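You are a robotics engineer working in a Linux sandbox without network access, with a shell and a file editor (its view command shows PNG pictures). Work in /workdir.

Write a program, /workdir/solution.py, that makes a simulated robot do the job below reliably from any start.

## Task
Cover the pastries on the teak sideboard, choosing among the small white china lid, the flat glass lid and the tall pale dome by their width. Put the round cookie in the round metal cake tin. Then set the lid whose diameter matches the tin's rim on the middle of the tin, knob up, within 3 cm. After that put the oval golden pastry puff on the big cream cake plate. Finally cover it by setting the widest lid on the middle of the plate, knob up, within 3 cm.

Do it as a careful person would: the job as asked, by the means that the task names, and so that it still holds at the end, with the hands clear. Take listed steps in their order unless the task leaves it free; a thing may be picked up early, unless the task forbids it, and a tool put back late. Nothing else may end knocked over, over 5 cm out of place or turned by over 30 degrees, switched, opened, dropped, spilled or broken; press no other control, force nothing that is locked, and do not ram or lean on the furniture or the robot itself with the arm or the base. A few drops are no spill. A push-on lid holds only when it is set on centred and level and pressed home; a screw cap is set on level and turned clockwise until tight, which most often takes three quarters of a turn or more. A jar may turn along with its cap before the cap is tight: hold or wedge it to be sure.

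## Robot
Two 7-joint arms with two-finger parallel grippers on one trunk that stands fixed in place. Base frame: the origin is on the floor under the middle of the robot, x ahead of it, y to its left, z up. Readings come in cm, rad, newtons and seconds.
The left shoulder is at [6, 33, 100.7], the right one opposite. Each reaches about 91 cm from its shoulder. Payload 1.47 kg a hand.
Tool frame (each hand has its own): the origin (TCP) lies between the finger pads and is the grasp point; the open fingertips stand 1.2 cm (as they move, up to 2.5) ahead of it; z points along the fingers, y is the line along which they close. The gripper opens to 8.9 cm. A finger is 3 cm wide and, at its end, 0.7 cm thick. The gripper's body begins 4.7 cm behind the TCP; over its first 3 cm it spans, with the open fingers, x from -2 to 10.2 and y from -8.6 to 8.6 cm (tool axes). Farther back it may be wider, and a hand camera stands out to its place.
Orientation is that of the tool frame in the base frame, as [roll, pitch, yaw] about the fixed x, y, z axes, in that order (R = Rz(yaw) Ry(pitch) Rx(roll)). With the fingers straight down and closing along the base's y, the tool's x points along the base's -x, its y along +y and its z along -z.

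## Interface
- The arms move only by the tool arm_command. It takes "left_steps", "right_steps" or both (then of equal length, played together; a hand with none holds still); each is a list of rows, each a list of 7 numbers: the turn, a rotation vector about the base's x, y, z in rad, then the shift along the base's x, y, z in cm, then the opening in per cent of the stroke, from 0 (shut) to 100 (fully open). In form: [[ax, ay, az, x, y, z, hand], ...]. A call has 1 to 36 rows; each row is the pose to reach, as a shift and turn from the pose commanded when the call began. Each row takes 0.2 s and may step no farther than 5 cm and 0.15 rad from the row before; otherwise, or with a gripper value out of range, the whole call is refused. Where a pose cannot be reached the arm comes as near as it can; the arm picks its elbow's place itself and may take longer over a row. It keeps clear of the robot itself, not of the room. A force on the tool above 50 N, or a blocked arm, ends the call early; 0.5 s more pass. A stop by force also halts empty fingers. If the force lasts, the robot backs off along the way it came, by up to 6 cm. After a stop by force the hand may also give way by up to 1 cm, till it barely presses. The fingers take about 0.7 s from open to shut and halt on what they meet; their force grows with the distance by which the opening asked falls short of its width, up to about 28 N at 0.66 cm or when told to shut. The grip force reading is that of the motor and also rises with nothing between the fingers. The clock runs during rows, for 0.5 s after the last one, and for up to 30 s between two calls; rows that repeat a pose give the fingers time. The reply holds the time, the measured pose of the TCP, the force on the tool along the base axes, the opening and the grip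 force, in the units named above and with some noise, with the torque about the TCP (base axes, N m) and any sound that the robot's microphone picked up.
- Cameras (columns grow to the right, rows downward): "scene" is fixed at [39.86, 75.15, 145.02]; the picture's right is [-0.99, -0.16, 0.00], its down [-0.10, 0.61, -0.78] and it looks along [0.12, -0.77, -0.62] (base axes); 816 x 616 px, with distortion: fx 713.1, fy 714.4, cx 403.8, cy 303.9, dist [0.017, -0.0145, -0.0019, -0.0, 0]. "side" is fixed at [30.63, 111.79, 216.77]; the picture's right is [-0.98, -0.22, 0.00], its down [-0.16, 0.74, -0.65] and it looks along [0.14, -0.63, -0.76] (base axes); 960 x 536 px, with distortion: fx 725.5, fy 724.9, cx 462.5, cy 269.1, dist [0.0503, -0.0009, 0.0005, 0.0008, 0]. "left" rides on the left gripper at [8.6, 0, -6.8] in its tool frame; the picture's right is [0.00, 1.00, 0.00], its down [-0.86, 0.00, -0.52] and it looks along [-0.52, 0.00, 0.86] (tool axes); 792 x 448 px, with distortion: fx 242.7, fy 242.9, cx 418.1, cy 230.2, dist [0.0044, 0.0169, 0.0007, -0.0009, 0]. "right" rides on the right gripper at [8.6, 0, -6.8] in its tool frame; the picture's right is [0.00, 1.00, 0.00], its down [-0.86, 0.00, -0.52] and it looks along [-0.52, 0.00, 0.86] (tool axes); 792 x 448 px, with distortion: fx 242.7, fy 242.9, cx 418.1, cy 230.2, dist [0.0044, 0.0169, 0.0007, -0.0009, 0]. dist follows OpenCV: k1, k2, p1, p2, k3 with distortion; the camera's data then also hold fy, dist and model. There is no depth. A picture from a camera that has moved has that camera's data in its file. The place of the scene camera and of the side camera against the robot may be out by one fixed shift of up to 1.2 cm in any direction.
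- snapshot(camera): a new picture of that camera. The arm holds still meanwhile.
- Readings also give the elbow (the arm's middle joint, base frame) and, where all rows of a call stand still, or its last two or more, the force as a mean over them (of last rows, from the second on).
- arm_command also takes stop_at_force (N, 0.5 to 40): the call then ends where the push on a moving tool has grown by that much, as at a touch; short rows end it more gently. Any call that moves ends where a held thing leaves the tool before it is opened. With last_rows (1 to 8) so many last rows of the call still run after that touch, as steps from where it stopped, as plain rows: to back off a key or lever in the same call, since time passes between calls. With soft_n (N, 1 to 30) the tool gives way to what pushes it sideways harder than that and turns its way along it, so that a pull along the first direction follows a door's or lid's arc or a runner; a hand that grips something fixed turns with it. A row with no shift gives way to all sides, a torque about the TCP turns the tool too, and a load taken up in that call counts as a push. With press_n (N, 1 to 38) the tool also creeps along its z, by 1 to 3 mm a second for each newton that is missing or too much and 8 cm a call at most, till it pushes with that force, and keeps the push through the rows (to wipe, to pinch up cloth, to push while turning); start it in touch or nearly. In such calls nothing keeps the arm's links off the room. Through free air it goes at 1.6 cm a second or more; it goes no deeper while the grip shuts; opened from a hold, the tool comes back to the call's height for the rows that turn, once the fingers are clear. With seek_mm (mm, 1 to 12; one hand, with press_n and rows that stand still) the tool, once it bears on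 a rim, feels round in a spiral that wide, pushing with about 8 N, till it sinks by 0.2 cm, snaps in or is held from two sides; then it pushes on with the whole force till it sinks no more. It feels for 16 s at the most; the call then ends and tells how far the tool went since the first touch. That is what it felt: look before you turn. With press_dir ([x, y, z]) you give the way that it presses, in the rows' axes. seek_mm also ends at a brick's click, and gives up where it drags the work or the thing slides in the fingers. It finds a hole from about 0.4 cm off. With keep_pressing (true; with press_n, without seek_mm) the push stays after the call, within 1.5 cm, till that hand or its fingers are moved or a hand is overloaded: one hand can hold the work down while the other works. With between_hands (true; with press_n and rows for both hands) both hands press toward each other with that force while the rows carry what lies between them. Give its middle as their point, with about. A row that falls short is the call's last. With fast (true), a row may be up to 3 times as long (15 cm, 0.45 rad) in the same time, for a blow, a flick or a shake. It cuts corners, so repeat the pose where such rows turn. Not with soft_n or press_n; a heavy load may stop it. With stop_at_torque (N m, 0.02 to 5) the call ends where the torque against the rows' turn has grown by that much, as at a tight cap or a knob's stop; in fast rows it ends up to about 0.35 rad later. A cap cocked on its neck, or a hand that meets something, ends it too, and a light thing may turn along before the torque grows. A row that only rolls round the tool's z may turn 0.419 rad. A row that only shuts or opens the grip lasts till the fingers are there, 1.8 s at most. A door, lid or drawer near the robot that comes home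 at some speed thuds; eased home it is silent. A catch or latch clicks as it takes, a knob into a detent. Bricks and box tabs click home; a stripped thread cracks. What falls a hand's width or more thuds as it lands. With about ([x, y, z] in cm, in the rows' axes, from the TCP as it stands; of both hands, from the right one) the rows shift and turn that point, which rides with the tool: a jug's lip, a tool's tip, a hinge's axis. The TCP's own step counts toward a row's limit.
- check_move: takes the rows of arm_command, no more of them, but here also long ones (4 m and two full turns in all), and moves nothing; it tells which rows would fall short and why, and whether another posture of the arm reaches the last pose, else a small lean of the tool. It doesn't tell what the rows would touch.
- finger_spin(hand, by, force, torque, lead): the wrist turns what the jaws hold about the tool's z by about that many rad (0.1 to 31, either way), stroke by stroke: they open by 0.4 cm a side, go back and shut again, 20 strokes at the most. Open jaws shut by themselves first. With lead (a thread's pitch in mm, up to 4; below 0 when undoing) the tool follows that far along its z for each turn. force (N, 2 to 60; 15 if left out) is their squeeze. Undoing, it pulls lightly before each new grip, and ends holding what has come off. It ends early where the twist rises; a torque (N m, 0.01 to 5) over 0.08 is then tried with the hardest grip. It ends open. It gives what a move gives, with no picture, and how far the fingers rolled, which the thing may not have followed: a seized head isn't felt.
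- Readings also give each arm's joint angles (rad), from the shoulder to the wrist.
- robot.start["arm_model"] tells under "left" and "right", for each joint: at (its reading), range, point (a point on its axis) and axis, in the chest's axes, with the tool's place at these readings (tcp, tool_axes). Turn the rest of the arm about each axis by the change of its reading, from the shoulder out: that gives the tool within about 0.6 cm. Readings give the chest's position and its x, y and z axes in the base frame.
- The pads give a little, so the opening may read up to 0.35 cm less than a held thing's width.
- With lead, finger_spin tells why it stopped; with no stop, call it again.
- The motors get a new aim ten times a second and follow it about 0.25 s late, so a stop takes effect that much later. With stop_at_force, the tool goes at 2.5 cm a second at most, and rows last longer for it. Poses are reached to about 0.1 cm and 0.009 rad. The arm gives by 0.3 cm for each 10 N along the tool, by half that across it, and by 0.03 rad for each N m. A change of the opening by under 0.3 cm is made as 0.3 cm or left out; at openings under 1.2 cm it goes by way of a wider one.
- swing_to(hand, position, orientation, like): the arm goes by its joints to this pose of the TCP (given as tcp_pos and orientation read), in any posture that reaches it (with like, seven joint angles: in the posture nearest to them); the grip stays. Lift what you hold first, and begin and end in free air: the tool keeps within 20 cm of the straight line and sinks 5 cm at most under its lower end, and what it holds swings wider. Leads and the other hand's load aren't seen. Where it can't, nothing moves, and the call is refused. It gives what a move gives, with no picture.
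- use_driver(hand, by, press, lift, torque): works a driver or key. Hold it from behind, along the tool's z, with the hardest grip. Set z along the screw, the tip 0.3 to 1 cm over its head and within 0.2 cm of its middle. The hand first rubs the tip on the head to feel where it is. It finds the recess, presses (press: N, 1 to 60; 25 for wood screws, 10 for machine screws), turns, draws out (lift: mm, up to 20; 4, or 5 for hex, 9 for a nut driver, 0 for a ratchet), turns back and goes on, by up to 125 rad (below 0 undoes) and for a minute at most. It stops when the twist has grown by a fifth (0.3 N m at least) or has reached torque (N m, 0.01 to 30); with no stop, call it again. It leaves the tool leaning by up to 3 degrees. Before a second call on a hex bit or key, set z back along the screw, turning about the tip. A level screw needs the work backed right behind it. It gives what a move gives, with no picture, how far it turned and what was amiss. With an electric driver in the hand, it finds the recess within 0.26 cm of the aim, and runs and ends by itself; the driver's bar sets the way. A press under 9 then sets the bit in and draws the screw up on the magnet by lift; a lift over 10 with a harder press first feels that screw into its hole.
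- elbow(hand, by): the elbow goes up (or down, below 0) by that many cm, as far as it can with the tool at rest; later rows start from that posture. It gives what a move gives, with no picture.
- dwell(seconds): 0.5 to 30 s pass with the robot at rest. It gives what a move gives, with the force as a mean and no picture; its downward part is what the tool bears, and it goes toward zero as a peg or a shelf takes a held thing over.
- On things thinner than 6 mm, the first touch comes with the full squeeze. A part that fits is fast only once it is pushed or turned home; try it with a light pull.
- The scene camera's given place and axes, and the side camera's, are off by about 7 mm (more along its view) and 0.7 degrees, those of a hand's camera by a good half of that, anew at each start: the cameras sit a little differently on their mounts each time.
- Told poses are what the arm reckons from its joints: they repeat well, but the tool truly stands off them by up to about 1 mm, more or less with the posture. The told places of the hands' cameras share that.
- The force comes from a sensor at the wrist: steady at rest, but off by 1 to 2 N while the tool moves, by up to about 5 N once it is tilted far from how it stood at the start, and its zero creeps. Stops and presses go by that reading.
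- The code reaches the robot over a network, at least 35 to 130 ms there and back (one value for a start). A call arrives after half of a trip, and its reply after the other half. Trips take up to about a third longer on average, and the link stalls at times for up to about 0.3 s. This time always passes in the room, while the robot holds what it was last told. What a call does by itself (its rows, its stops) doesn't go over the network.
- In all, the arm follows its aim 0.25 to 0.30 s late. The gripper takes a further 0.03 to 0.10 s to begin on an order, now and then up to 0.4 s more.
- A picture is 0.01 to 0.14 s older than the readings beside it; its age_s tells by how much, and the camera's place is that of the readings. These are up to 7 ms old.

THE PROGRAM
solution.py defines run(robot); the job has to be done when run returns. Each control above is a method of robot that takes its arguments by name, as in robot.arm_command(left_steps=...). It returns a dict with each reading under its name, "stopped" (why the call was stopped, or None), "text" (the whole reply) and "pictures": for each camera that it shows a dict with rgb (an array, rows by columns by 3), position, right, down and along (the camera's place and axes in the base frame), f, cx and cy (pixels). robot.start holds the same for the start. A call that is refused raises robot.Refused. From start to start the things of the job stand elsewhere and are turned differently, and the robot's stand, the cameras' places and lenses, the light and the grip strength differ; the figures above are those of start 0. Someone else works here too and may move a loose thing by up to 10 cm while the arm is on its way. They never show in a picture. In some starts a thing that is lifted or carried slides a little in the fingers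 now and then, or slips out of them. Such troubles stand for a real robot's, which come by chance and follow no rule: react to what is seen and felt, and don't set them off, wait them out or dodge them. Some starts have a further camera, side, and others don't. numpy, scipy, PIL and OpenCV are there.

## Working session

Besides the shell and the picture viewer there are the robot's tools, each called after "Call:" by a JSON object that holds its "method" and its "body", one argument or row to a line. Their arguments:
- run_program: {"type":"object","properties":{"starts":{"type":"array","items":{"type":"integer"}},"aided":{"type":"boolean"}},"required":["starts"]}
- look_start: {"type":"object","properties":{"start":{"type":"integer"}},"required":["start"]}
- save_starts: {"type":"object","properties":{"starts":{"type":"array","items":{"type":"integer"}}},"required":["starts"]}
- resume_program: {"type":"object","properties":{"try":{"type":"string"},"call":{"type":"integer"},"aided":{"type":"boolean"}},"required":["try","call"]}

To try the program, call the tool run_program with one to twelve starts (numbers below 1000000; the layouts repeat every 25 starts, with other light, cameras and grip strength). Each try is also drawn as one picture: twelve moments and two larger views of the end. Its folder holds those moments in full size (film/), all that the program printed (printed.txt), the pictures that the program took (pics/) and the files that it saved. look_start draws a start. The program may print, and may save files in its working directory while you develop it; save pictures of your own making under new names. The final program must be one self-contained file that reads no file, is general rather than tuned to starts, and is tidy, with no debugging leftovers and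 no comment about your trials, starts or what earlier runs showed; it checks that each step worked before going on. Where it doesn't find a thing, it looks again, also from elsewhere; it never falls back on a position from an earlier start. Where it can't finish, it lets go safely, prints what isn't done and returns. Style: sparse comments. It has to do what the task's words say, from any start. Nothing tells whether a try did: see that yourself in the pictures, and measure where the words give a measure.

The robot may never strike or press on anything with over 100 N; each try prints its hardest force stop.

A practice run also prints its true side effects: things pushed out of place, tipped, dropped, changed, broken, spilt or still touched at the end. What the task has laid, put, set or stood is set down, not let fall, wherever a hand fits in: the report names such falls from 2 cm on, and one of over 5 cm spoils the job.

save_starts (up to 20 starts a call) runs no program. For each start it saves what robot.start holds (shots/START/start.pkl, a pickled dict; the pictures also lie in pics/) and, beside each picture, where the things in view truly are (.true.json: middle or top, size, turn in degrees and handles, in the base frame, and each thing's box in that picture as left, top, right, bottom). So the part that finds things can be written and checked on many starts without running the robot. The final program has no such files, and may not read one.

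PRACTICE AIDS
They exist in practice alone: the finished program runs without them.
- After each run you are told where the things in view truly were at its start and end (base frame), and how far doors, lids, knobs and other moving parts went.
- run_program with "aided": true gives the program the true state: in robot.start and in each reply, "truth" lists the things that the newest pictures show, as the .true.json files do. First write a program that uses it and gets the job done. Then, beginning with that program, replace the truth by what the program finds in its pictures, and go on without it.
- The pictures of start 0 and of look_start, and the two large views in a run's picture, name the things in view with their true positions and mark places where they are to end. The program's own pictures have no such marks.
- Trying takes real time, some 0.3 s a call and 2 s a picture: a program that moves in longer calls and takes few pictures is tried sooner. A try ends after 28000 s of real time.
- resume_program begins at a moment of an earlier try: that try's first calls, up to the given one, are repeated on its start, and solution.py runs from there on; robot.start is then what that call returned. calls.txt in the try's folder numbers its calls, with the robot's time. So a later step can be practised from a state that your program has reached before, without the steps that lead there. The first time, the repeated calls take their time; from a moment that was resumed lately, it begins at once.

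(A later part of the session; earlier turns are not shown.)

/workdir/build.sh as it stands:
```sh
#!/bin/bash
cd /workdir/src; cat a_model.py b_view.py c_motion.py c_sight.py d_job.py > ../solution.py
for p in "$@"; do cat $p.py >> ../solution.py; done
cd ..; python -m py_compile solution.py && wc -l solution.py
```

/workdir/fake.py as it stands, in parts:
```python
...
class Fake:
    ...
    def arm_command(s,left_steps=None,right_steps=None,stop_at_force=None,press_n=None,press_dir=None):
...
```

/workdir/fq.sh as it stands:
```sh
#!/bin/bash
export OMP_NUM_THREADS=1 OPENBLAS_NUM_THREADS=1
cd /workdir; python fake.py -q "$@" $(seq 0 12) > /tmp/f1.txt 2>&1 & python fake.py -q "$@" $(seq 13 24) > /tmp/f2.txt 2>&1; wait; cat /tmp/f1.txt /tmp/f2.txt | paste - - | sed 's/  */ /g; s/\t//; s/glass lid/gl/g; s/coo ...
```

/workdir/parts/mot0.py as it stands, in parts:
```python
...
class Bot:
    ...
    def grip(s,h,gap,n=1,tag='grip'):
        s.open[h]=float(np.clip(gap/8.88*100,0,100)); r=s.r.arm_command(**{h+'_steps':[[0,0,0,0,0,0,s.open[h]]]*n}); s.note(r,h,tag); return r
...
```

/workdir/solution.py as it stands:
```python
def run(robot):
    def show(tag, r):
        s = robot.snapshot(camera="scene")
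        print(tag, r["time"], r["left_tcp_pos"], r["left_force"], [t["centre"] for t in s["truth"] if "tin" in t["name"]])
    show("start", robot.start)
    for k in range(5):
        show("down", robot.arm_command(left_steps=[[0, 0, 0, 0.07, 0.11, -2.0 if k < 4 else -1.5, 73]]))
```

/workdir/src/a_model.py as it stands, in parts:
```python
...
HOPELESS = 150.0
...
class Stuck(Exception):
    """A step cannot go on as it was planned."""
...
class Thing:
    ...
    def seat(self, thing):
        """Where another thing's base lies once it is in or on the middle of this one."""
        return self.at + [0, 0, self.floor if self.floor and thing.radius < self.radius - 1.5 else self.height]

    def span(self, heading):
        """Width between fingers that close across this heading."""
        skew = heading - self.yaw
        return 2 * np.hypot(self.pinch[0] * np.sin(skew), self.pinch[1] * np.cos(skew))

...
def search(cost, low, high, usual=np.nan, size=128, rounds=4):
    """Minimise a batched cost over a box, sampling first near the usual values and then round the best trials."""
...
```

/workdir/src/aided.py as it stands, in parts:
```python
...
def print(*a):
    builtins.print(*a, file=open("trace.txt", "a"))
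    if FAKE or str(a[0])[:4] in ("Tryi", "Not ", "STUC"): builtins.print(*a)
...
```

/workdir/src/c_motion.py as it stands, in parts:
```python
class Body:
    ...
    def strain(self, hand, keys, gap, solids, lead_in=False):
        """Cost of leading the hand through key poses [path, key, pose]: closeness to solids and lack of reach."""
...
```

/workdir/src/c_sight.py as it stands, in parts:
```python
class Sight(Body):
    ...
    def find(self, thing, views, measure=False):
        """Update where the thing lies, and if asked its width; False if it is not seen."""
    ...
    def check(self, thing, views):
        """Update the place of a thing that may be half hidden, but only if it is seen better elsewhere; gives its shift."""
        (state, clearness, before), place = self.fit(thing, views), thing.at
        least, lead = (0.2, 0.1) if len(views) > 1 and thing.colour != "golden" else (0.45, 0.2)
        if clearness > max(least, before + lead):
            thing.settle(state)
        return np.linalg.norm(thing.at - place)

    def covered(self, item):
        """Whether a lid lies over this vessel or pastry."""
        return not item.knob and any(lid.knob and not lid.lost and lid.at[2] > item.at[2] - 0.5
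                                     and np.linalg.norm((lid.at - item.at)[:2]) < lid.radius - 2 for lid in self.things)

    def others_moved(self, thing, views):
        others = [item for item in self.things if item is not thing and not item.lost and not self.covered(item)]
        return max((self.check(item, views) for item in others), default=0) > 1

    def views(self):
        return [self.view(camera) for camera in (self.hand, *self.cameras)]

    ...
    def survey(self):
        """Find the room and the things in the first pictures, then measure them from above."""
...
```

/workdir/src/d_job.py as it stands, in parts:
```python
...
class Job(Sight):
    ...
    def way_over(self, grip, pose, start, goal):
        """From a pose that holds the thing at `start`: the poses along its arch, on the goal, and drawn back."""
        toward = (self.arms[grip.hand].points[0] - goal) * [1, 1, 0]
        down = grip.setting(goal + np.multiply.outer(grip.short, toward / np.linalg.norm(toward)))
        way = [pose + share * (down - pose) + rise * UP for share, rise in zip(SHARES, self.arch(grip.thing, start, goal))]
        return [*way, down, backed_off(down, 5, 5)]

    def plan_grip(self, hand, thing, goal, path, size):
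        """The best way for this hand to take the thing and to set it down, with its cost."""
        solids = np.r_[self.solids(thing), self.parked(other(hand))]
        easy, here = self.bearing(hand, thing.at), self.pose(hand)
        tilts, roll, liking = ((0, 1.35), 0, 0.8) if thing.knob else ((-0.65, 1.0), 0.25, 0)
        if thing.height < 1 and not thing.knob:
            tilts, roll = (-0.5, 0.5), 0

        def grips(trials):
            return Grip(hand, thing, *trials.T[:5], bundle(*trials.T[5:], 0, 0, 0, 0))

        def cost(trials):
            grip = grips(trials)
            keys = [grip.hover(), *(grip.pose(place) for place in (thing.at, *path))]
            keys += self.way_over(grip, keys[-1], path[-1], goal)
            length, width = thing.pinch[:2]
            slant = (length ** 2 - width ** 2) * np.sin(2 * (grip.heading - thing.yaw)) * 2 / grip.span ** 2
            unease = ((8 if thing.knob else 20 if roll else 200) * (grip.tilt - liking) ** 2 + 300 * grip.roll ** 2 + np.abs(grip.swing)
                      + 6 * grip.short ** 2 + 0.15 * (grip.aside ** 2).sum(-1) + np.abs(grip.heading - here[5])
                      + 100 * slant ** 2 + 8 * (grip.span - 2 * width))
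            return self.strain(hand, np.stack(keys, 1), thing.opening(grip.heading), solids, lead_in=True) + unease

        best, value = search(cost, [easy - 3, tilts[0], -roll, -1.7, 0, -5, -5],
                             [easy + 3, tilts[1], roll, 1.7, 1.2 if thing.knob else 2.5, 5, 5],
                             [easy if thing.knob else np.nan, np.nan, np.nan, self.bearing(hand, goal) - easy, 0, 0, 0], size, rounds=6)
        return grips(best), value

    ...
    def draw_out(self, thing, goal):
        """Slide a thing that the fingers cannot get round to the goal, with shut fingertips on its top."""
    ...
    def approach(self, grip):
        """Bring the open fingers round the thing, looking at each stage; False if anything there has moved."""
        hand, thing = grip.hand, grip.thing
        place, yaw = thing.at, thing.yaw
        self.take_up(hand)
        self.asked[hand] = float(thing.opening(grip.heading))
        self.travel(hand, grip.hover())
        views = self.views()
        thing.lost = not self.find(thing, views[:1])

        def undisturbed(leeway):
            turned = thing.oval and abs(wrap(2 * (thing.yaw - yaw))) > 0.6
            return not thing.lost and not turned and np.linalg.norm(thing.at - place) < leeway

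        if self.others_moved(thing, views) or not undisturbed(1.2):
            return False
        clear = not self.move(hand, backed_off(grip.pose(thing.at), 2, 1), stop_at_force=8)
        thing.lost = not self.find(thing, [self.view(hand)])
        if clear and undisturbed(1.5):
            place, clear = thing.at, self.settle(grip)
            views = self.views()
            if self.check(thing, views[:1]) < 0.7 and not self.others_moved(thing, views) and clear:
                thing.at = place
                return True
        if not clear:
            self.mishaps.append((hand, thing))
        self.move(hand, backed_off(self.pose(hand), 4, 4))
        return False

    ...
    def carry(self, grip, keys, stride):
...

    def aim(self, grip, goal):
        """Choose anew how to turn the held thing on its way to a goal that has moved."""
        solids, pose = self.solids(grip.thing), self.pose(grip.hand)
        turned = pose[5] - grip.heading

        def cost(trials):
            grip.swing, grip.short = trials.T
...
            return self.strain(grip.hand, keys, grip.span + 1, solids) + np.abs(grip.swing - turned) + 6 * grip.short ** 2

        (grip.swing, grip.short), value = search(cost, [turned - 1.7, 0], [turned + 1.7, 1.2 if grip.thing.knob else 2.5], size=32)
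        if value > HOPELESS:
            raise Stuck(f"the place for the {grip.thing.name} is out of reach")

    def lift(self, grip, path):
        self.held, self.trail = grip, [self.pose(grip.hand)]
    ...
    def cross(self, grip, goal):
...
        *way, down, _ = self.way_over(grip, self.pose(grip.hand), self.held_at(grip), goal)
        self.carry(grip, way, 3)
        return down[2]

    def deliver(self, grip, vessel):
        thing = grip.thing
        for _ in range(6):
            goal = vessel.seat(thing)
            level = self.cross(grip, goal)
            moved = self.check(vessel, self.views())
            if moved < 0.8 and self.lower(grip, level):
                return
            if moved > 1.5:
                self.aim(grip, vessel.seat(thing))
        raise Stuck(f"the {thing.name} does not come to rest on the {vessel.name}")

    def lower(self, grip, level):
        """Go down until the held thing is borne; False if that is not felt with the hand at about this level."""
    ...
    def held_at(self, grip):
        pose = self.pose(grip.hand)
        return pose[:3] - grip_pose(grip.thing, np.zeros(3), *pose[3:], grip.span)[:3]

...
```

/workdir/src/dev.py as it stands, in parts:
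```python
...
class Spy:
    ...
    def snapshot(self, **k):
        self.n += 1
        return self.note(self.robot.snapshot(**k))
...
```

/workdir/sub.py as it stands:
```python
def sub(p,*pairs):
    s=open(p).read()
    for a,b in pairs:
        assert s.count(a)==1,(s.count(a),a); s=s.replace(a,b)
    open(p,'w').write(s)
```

```bash
cd /workdir; python - <<'EOF'
from sub import sub
sub('src/c_sight.py',
('''    def covered(self, item):
        """Whether a lid lies over this vessel or pastry."""
        return not item.knob and any(lid.knob and not lid.lost and lid.at[2] > item.at[2] - 0.5
                                     and np.linalg.norm((lid.at - item.at)[:2]) < lid.radius - 2 for lid in self.things)

    def others_moved(self, thing, views):
        others = [item for item in self.things if item is not thing and not item.lost and not self.covered(item)]
        return max((self.check(item, views) for item in others), default=0) > 1
''','''    def check_others(self, thing, views):
        """Check all other things that lie in the open; gives the largest shift."""
        known, shifts = [item for item in self.things if not item.lost], [0]
        for item in known:
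            hidden = any(cover.at[2] + cover.height > item.at[2] + item.height
                         and np.linalg.norm((cover.at - item.at)[:2]) < cover.radius - 2 for cover in known)
            if item is not thing and not hidden:
                shifts.append(self.check(item, views))
        return max(shifts)
'''))
sub('src/d_job.py',
("if self.others_moved(thing, views) or not undisturbed(1.2):","if self.check_others(thing, views) > 1 or not undisturbed(1.2):"),
('''            if self.check(thing, views[:1]) < 0.7 and not self.others_moved(thing, views) and clear:
''','''            self.check_others(thing, views)
            if self.check(thing, views[:1]) < 0.7 and clear:
'''),
("            self.others_moved(thing, views)\n","            self.check_others(thing, views)\n"),
('''    def aim(self, grip, goal):
        """Choose anew how to turn the held thing on its way to a goal that has moved."""
        solids, pose = self.solids(grip.thing), self.pose(grip.hand)
        turned = pose[5] - grip.heading

        def cost(trials):
            grip.swing, grip.short = trials.T
            keys = np.stack(self.way_over(grip, pose, grip.thing.at, goal), 1)
            return self.strain(grip.hand, keys, grip.span + 1, solids) + np.abs(grip.swing - turned) + 6 * grip.short ** 2

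        (grip.swing, grip.short), value = search(cost, [turned - 1.7, 0], [turned + 1.7, 1.2 if grip.thing.knob else 2.5], size=32)
        if value > HOPELESS:
            raise Stuck(f"the place for the {grip.thing.name} is out of reach")

''',''),
('''        """Carry the held thing to just over the goal; gives the hand's height for setting it down."""
        *way, down, _ = self.way_over(grip, self.pose(grip.hand), self.held_at(grip), goal)
        self.carry(grip, way, 3)
''','''        """Carry the held thing to just over the goal, turning as suits best now; gives the height for setting it down."""
        solids, pose, start = self.solids(grip.thing), self.pose(grip.hand), self.held_at(grip)
        turned = pose[5] - grip.heading

        def cost(trials):
            grip.swing, grip.short = trials.T
            keys = np.stack(self.way_over(grip, pose, start, goal), 1)
            return self.strain(grip.hand, keys, grip.span + 1, solids) + np.abs(grip.swing - turned) + 6 * grip.short ** 2

        (grip.swing, grip.short), value = search(cost, [turned - 1.7, 0], [turned + 1.7, grip.thing.leeway()], size=32)
        if value > HOPELESS:
            raise Stuck(f"the place for the {grip.thing.name} is out of reach")
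        *way, down, _ = self.way_over(grip, pose, start, goal)
        self.carry(grip, way, 3)
'''),
('''        thing = grip.thing
        for _ in range(6):
            goal = vessel.seat(thing)
            level = self.cross(grip, goal)
            moved = self.check(vessel, self.views())
            if moved < 0.8 and self.lower(grip, level):
                return
            if moved > 1.5:
                self.aim(grip, vessel.seat(thing))
        raise Stuck(f"the {thing.name} does not''','''        for _ in range(6):
            level = self.cross(grip, vessel.seat(grip.thing))
            if self.check(vessel, self.views()) < 0.8 and self.lower(grip, level):
                return
        raise Stuck(f"the {grip.thing.name} does not'''),
("1.7, 1.2 if thing.knob else 2.5, 5, 5]","1.7, thing.leeway(), 5, 5]"))
sub('src/a_model.py',('''    def span(self, heading):''','''    def leeway(self):
        """How far off a vessel's middle it may be set on purpose."""
        return 1.2 if self.knob else 2.5

    def span(self, heading):'''))
EOF
./fq.sh -m 1
```

```text
== 0 t=138 cpu=9 furn 2.5 0 b0 gl t51 thing 0.2 dome arm 14.1 brink 6.9 puff ck l11 | ck l24 | gl l12 | gl l1 | puff l15 | puff l46! | CLEAR puff 6 | puff l45! | puff l10 | dome l1 | dome l0 |
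== 1 t=115 cpu=6 furn 0.8 2 b5 - t0 thing 1.1 tin arm 6.7 brink 5.4 ck ck l25 | ck l10 | gl l11 | gl l2 | puff l13 | puff l25 | dome l2 | dome l0 |
== 2 t=118 cpu=12 furn 1.1 0 b10 gl t56 thing -0.1 dome arm 13.5 brink 10.7 ck ck l16 | ck l79 | gl r28 | gl r15 | puff r45! | CLEAR puff 7 | puff r45! | puff r31 | dome r2 | dome r1 |
== 3 t=140 cpu=7 furn 2.4 2 b9 puff t87 thing 0.4 dome arm 12.7 brink 6.9 puff ck l11 | ck l21 | gl l13 | gl l1 | puff l24 | puff l36! | CLEAR puff 8 | puff l30! | puff l10 | dome l1 | dome l0 |
== 4 t=127 cpu=7 furn -0.4 2 b8 - t0 thing 0.8 gl arm 10.9 brink 5.2 ck ck l17 | ck l12 | gl l11 | gl l11 | puff l12 | puff l41! | CLEAR puff 6 | puff l39! | puff l8 | dome l1 | dome l0 |
== 5 t=108 cpu=7 furn 1.2 0 b0 gl t43 held thing 1.1 tin arm 16.5 brink 3.5 ck ck l12 | ck l10 | gl l10 | gl l6 | puff l42! | CLEAR puff 7 | puff l45! | puff l15 | dome l1 | dome l0 |
== 6 t=108 cpu=6 furn 1.8 0 b0 gl t49 held thing 0.1 dome arm 13.8 brink 10.3 ck ck l18 | ck l39 | gl l12 | gl l4 | puff l12 | puff l12 | dome l1 | dome l0 |
== 7 t=127 cpu=9 furn 0.0 1 b15 puff t67 thing 0.7 dome arm 7.0 brink 6.1 ck ck l12 | ck l11 | gl l11 | gl l4 | puff l29! | CLEAR puff 6 | puff l24 | puff l42! | CLEAR puff 10 | puff l44 | puff l10 | dome l2 | dome l0 |
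== 8 t=131 cpu=15 furn -0.0 1 b15 puff t71 thing -0.3 dome arm 4.9 brink 6.9 puff ck l11 | ck l58 | gl l9 | gl l6 | puff l39! | CLEAR puff 8 | puff l36! | puff l104! | CLEAR puff 12 | puff l115! | puff l8 | dome l2 | dome l0 |
== 9 t=134 cpu=12 furn 0.0 3 b5 - t0 thing 0.0 dome arm -0.5 brink 5.8 ck ck l20 | ck l19 | gl l11 | gl l5 | puff l44! | CLEAR puff 5 | puff r31 | puff r54! | CLEAR puff 9 | puff r53! | puff r14 | dome r1 | dome r1 |
== 10 t=109 cpu=16 furn 0.8 0 b0 gl t47 held thing 1.0 tin arm 24.1 brink 6.9 puff ck r66 | ck r57 | gl r27 | gl r11 | puff r70! | CLEAR puff 7 | puff r97! | puff r40! | CLEAR puff 0 | dome r1 | dome r1 |
== 11 t=114 cpu=7 furn -0.1 0 b0 gl t48 held thing 1.1 tin arm 15.8 brink 4.3 ck ck l33 | ck l12 | gl l10 | gl l14 | puff l25! | CLEAR puff 6 | puff l39! | puff l12 | dome l2 | dome l0 |
== 12 t=126 cpu=14 furn 1.7 1 b5 ck t24 thing 0.4 tin arm 12.1 brink 8.6 puff ck l42 | ck l79 | gl l13 | gl l223 | CLEAR gl 7 | gl l231 | DRAW | gl l2 | puff l10 | puff l21 | dome l1 | dome l0 |
== 13 t=109 cpu=5 furn 1.5 0 b20 gl t48 held thing 1.1 tin arm 11.3 brink 4.9 ck ck l16 | ck l10 | gl l12 | gl l6 | puff l15 | puff l14 | dome l0 | dome l0 |
== 14 t=141 cpu=10 furn -0.1 2 b5 - t0 thing 0.7 tin arm 5.1 brink 6.9 puff ck l12 | ck l30 | gl l13 | gl l1 | puff l17 | puff l51! | CLEAR puff 6 | puff l47! | puff l11 | dome l1 | dome l0 |
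== 15 t=123 cpu=9 furn -0.7 0 b10 gl t44 held thing 1.1 tin arm 8.3 brink 6.1 ck ck l35 | ck l11 | gl l11 | gl l100 | puff l17 | puff l28! | CLEAR puff 5 | puff l25! | puff l10 | dome l3 | dome l0 |
== 16 t=132 cpu=7 furn 1.7 0 b0 gl t47 held thing 0.8 dome arm 11.9 brink 6.5 ck ck l28 | ck l10 | gl l11 | gl l4 | puff l29 | puff l25! | CLEAR puff 4 | puff l27! | puff l9 | dome l2 | dome l0 |
== 17 t=140 cpu=12 furn 0.4 1 b15 puff t78 thing 0.8 dome arm 6.0 brink 7.1 puff ck l11 | ck l21 | gl l12 | gl l2 | puff l36! | CLEAR puff 7 | puff l17! | puff l61! | CLEAR puff 10 | puff l64! | puff l10 | dome l1 | dome l0 |
== 18 t=119 cpu=13 furn 2.3 2 b22 puff t74 thing -0.0 tin arm 15.1 brink 10.5 puff ck l11 | ck l39 | gl l12 | gl l215 | CLEAR gl 6 | gl l218 | DRAW | gl l2 | puff l22! | CLEAR puff 7 | puff l33! | puff l19 | dome l2 | dome l0 |
== 19 t=122 cpu=15 furn 2.7 0 b0 gl t52 thing -0.1 tin arm 19.5 brink 4.6 puff ck l37 | ck l85 | gl l33 | gl l1141 | CLEAR gl 5 | gl l1072 | DRAW | gl l2 | puff l23 | puff l8 | dome r7 | dome r3 |
== 20 t=134 cpu=11 furn 0.3 1 b10 puff t72 thing 1.0 dome arm 1.3 brink 3.3 ck ck l28 | ck l11 | gl l10 | gl l4 | puff l34! | CLEAR puff 6 | puff l22! | puff l59! | CLEAR puff 10 | puff l61! | puff l10 | dome l2 | dome l0 |
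== 21 t=114 cpu=7 furn 1.3 2 b5 - t0 thing 1.1 tin arm 5.1 brink 4.9 ck ck l25 | ck l10 | gl l11 | gl l5 | puff l36! | CLEAR puff 9 | puff l33 | puff l19 | dome l2 | dome l0 |
== 22 t=111 cpu=8 furn 1.2 0 b20 gl t46 thing 1.1 tin arm 12.5 brink 6.0 ck ck l11 | ck l13 | gl l11 | gl l7 | puff l40! | CLEAR puff 9 | puff l46! | puff l9 | dome l2 | dome l0 |
== 23 t=141 cpu=17 furn -0.6 2 b9 - t0 thing 0.4 tin arm 16.4 brink 6.8 puff ck l11 | ck l14 | gl l10 | gl l182 | CLEAR gl 6 | gl l186 | DRAW | gl l2 | puff l53! | CLEAR puff 8 | puff l54! | puff l49! | CLEAR puff 6 | puff l48! | puff l10 | dome l1 | dome l0 |
== 24 t=124 cpu=7 furn 2.9 2 b18 puff t58 thing 0.9 gl arm 10.7 brink 3.7 ck ck l26 | ck l11 | gl l11 | gl l1 | puff l10 | puff l31! | CLEAR puff 3 | puff l30! | puff l7 | dome l0 | dome l0 |
```

```bash
cd /workdir; cat > src/exp4.py <<'EOF'


def do(self):
    self.survey()
    cookie, puff, tin, plate, china, glass, dome = self.things
    for thing, shift in ((glass, [-1, 5, 0]), (puff, [4, 2, 0]), (cookie, [3, -2, 0]), (glass, [2, -4, 0])):
        goal = thing.at + self.room.turn @ shift
        try: self.draw_out(thing, goal)
        except Stuck as e: print("Trying", e)
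        self.find(thing, self.views()); print("DRAWN", thing.name, goal, TRUTH[TRUE[thing.name]]["centre"])
Job.do = do
EOF
./build.sh dev aided_tail exp4
```

```text
1223 solution.py
```

Call:
{"method": "run_program", "body": {
  "starts": [25],
  "aided": true
}}

```text
start 25: the program ran to its end; ended at 49 s after 28 calls; force stops 0; side effects: none; picture: runs/021_start25/film.png
truly, at the start (base frame, cm): cashew cookie middle [53.1, -13.7, 83.4], turned 81.0 degrees; round cake tin middle [59.0, 0.0, 86.0], turned -90.0 degrees; glass pot lid middle [79.0, 1.0, 85.2], turned -90.0 degrees; curry puff middle [50.3, -23.5, 84.3], turned -128.0 degrees; cake plate middle [63.0, 25.0, 83.9], turned -90.0 degrees; cake dome middle [72.7, -19.0, 89.5], turned -90.0 degrees; china mug lid middle [52.0, 42.0, 84.5], turned -90.0 degrees
truly, at the end (base frame, cm): cashew cookie middle [55.7, -15.4, 83.4], turned 81.0 degrees; round cake tin middle [59.0, 0.0, 86.0], turned -90.0 degrees; glass pot lid middle [79.0, 1.0, 85.2], turned -90.0 degrees; curry puff middle [53.8, -21.9, 84.3], turned -128.0 degrees; cake plate middle [63.0, 25.0, 83.9], turned -90.0 degrees; cake dome middle [72.7, -19.0, 89.5], turned -90.0 degrees; big black oven door middle [48.0, -57.4, 103.1], turned to 0.0 degrees (shut 0.0, open 88.0); pink towel middle [56.4, -61.0, 117.3], its own corners [[45.9, -28.8, 103.7], [47.0, -95.9, 104.9], [77.2, -93.2, 113.3], [77.1, -29.3, 113.0]], 69% lying open; thai tea box middle [58.0, -10.4, 52.1], turned -82.0 degrees; thai tea box middle [57.8, -24.1, 52.1], turned -97.0 degrees
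truly, parts that move: big black oven door turns from 0 (shut) to 88 (open) degrees: 0 at the start, 0 to 0 on the way, 0 at the end; back blind slat turns from -2 (shut) to 70 (open) degrees: 0 at the start, 0 to 0 on the way, 0 at the end; back blind slat turns from -2 (shut) to 70 (open) degrees: 0 at the start, 0 to 0 on the way, 0 at the end; teak sideboard eighth door turns from 0 (shut) to 100 (open) degrees: 0 at the start, 0 to 0 on the way, 0 at the end
DRAW glass lid [79.  1. 83.] [78.02  6.   83.  ]
DRAWN glass lid [78.02  6.   83.  ] [79.0, 1.0, 85.2]
DRAW puff [ 50.1 -23.4  83. ] [ 54.11 -21.41  83.  ]
DRAWN puff [ 54.11 -21.41  83.  ] [53.8, -21.9, 84.3]
DRAW cookie [ 52.76 -13.58  83.  ] [ 55.75 -15.59  83.  ]
DRAWN cookie [ 55.75 -15.59  83.  ] [55.7, -15.4, 83.4]
DRAW glass lid [79.04  1.26 83.  ] [81.03 -2.74 83.  ]
Trying the glass lid is out of reach
DRAWN glass lid [81.03 -2.74 83.  ] [79.0, 1.0, 85.2]
```

```bash
cd /workdir; sed -n '/DRAW glass/,$p' runs/021_start25/trace.txt | cut -c1-230
```

```text
DRAW glass lid [79.  1. 83.] [78.02  6.   83.  ]
#5 16.4 l n10 [75.69  8.19 92.37] [  0.  48. -42.] F[-0.3, 0.9, -0.4] gap 0.0 19.1N  
#6 20.6 l n20 [77.33  6.82 86.93] [  0.  48. -43.] F[-0.2, 0.7, -0.2] gap 0.0 18.8N in row 18 (left hand): the force on the tool changed by as much as was asked; the commanded pose now l 
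#7 22.9 l n9 [76.34 11.67 85.61] [ -0.  48. -43.] F[-0.3, -1.2, 3.2] gap 0.0 19.3N  
#8 24.8 l n3 [74.78 13.36 92.38] [  0.  48. -43.] F[-0.2, 0.9, -0.4] gap 0.0 18.7N  
   FIT glass lid v3 #11 0.62 (was 0.00) [79.04  1.26 83.  ] yaw 0 lean [0. 0.] moved 4.8 err 0.3 tilt 0 cpu 0.5
DRAWN glass lid [78.02  6.   83.  ] [79.0, 1.0, 85.2]
DRAW puff [ 50.1 -23.4  83. ] [ 54.11 -21.41  83.  ]
#12 29.3 l n14 [ 47.78 -20.13  93.49] [ -0.  61. -56.] F[-0.3, 0.6, -0.5] gap 0.0 18.9N  
#13 33.7 l n19 [ 49.4  -22.28  87.81] [  0.  60. -56.] F[-0.4, 1.6, 0.4] gap 0.0 18.7N in row 19 (left hand): the force on the tool changed by as much as was asked; the commanded pose now l 
#14 35.8 l n8 [ 53.38 -20.34  87.73] [  0.  60. -56.] F[-1.1, 1.0, 3.4] gap 0.0 21.8N  
#15 37.1 l n3 [ 51.99 -18.09  94.02] [  0.  60. -56.] F[0.0, 1.0, -0.6] gap 0.0 19.2N  
   FIT puff v3 #18 0.85 (was 0.75) [ 54.06 -21.76  83.  ] yaw 50 lean [0. 0.] moved 0.4 err 0.3 tilt 0 cpu 0.3
DRAWN puff [ 54.11 -21.41  83.  ] [53.8, -21.9, 84.3]
DRAW cookie [ 52.76 -13.58  83.  ] [ 55.75 -15.59  83.  ]
#19 40.6 l n7 [ 49.84 -12.88  92.66] [  0.  47. -15.] F[-0.3, 0.7, -0.1] gap 0.0 18.9N  
#20 45.2 l n20 [ 52.07 -13.38  86.5 ] [ -0.  47. -14.] F[-0.2, 1.0, 0.5] gap 0.0 18.6N in row 20 (left hand): the force on the tool changed by as much as was asked; the commanded pose now l 
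#21 47.2 l n7 [ 54.92 -15.3   86.48] [ -0.  47. -14.] F[-1.8, 1.6, 3.2] gap 0.0 22.8N  
#22 48.3 l n3 [ 52.84 -14.76  93.37] [ -0.  47. -14.] F[-0.3, 0.9, -0.2] gap 0.0 19.0N  
   FIT cookie v3 #25 0.85 (was 0.80) [ 55.78 -15.21  83.  ] yaw 0 lean [0. 0.] moved 0.4 err 0.2 tilt 0 cpu 0.2
DRAWN cookie [ 55.75 -15.59  83.  ] [55.7, -15.4, 83.4]
DRAW glass lid [79.04  1.26 83.  ] [81.03 -2.74 83.  ]
Trying the glass lid is out of reach
   FIT glass lid v3 #28 0.89 (was 0.88) [79.06  0.96 83.  ] yaw 0 lean [0. 0.] moved 0.3 err 0.1 tilt 0 cpu 0.3
DRAWN glass lid [81.03 -2.74 83.  ] [79.0, 1.0, 85.2]
```

```bash
cd /workdir; cat > solution.py <<'EOF'
import numpy as np
def run(robot):
    def show(tag, r):
        s = robot.snapshot(camera="scene")
        print(tag, r["time"], r["left_tcp_pos"], r["left_force"], r["stopped"], [t["centre"] for t in s["truth"] if "pot lid" in t["name"]])
    show("start", robot.start)
    for f in (8, 15):
        rows = [[0, 0, 0, 0, 0, 0, 0]] * 5 + [[0, 0, 0, -0.1 * k, 0.5 * k, 0, 0] for k in range(1, 4)]
        show(f"press {f}", robot.arm_command(left_steps=rows, press_n=f, press_dir=[0, 0, -1]))
EOF
```

```text
(no output)
```

Call:
{"method": "resume_program", "body": {
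  "try": "runs/021_start25",
  "call": 6,
  "aided": true
}}

```text
start 25: the program ran to its end; ended at 25 s after 5 calls; force stops 0; side effects: soup pot lid is still touched; picture: runs/022_start25/film.png
truly, at the start (base frame, cm): cashew cookie middle [53.1, -13.7, 83.4], turned 81.0 degrees; round cake tin middle [59.0, 0.0, 86.0], turned -90.0 degrees; glass pot lid middle [79.0, 1.0, 85.2], turned -90.0 degrees; curry puff middle [50.3, -23.5, 84.3], turned -128.0 degrees; cake plate middle [63.0, 25.0, 83.9], turned -90.0 degrees; cake dome middle [72.7, -19.0, 89.5], turned -90.0 degrees; china mug lid middle [52.0, 42.0, 84.5], turned -90.0 degrees
truly, at the end (base frame, cm): cashew cookie middle [53.1, -13.7, 83.4], turned 81.0 degrees; round cake tin middle [59.0, 0.0, 86.0], turned -90.0 degrees; glass pot lid middle [79.0, 1.0, 85.2], turned -90.0 degrees; curry puff middle [50.3, -23.5, 84.3], turned -128.0 degrees; cake plate middle [63.0, 25.0, 83.9], turned -90.0 degrees; cake dome middle [72.7, -19.0, 89.5], turned -90.0 degrees; big black oven door middle [48.0, -57.4, 103.1], turned to 0.0 degrees (shut 0.0, open 88.0); drinking glass middle [75.0, 42.0, 88.8], turned -90.0 degrees; pink towel middle [56.4, -61.0, 117.3], its own corners [[45.9, -28.8, 103.7], [47.0, -95.9, 104.9], [77.2, -93.2, 113.3], [77.1, -29.3, 113.0]], 69% lying open; thai tea box middle [58.2, 2.9, 52.1], turned -82.0 degrees; china mug lid middle [52.0, 42.0, 84.5], turned -90.0 degrees; drinking glass middle [71.0, 50.0, 88.8], turned -90.0 degrees; thai tea box middle [58.0, -10.4, 52.1], turned -82.0 degrees; drinking glass middle [61.0, 50.0, 88.8], turned -90.0 degrees
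truly, parts that move: big black oven door turns from 0 (shut) to 88 (open) degrees: 0 at the start, 0 to 0 on the way, 0 at the end; back blind slat turns from -2 (shut) to 70 (open) degrees: 0 at the start, 0 to 0 on the way, 0 at the end; back blind slat turns from -2 (shut) to 70 (open) degrees: 0 at the start, 0 to 0 on the way, 0 at the end
start 20.6 [77.34, 6.83, 86.94] [-0.2, 0.7, -0.2] stopped in row 18 (left hand): the force on the tool changed by as much as was asked; the commanded pose now lies on the row's line, as far along as the tool got [[79.0, 1.0, 85.2]]
press 8 22.8 [77.11, 8.1, 86.63] [0.0, -0.7, 4.3] None [[79.0, 1.0, 85.2]]
press 15 25.0 [76.95, 9.3, 86.33] [0.1, -3.0, 12.2] None [[79.0, 1.0, 85.2]]
```

```bash
cd /workdir && ls && wc -l src/* && cat build.sh
```

```text
__pycache__
ba.pkl
ba1.py
ba2.py
bak
build.sh
carve.py
chk.py
chk2.py
chk3.py
cls.py
data.py
dbg.py
ev1.pkl
ev1.py
ev2.py
ev3.py
fake.py
fin.py
fin2.py
fq.sh
kn.py
lib_dev.py
lm.py
lm2.py
m.png
m2.png
mkdrop.py
mont.py
moved.py
ortho.py
ortho2.py
ov.py
parts
pics
r1.txt
r2.txt
replay.py
rp.py
runs
shots
solution.py
src
start0
sub.py
tin1.py
tin2.py
tr.sh
v
wb.py
  302 src/a_model.py
   71 src/aided.py
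   21 src/aided_tail.py
  112 src/b_view.py
  144 src/c_motion.py
  194 src/c_sight.py
  374 src/d_job.py
   65 src/dev.py
   11 src/exp1.py
   42 src/exp2.py
   28 src/exp3.py
   11 src/exp4.py
   24 src/inject.py
 1399 total
#!/bin/bash
cd /workdir/src; cat a_model.py b_view.py c_motion.py c_sight.py d_job.py > ../solution.py
for p in "$@"; do cat $p.py >> ../solution.py; done
cd ..; python -m py_compile solution.py && wc -l solution.py
```

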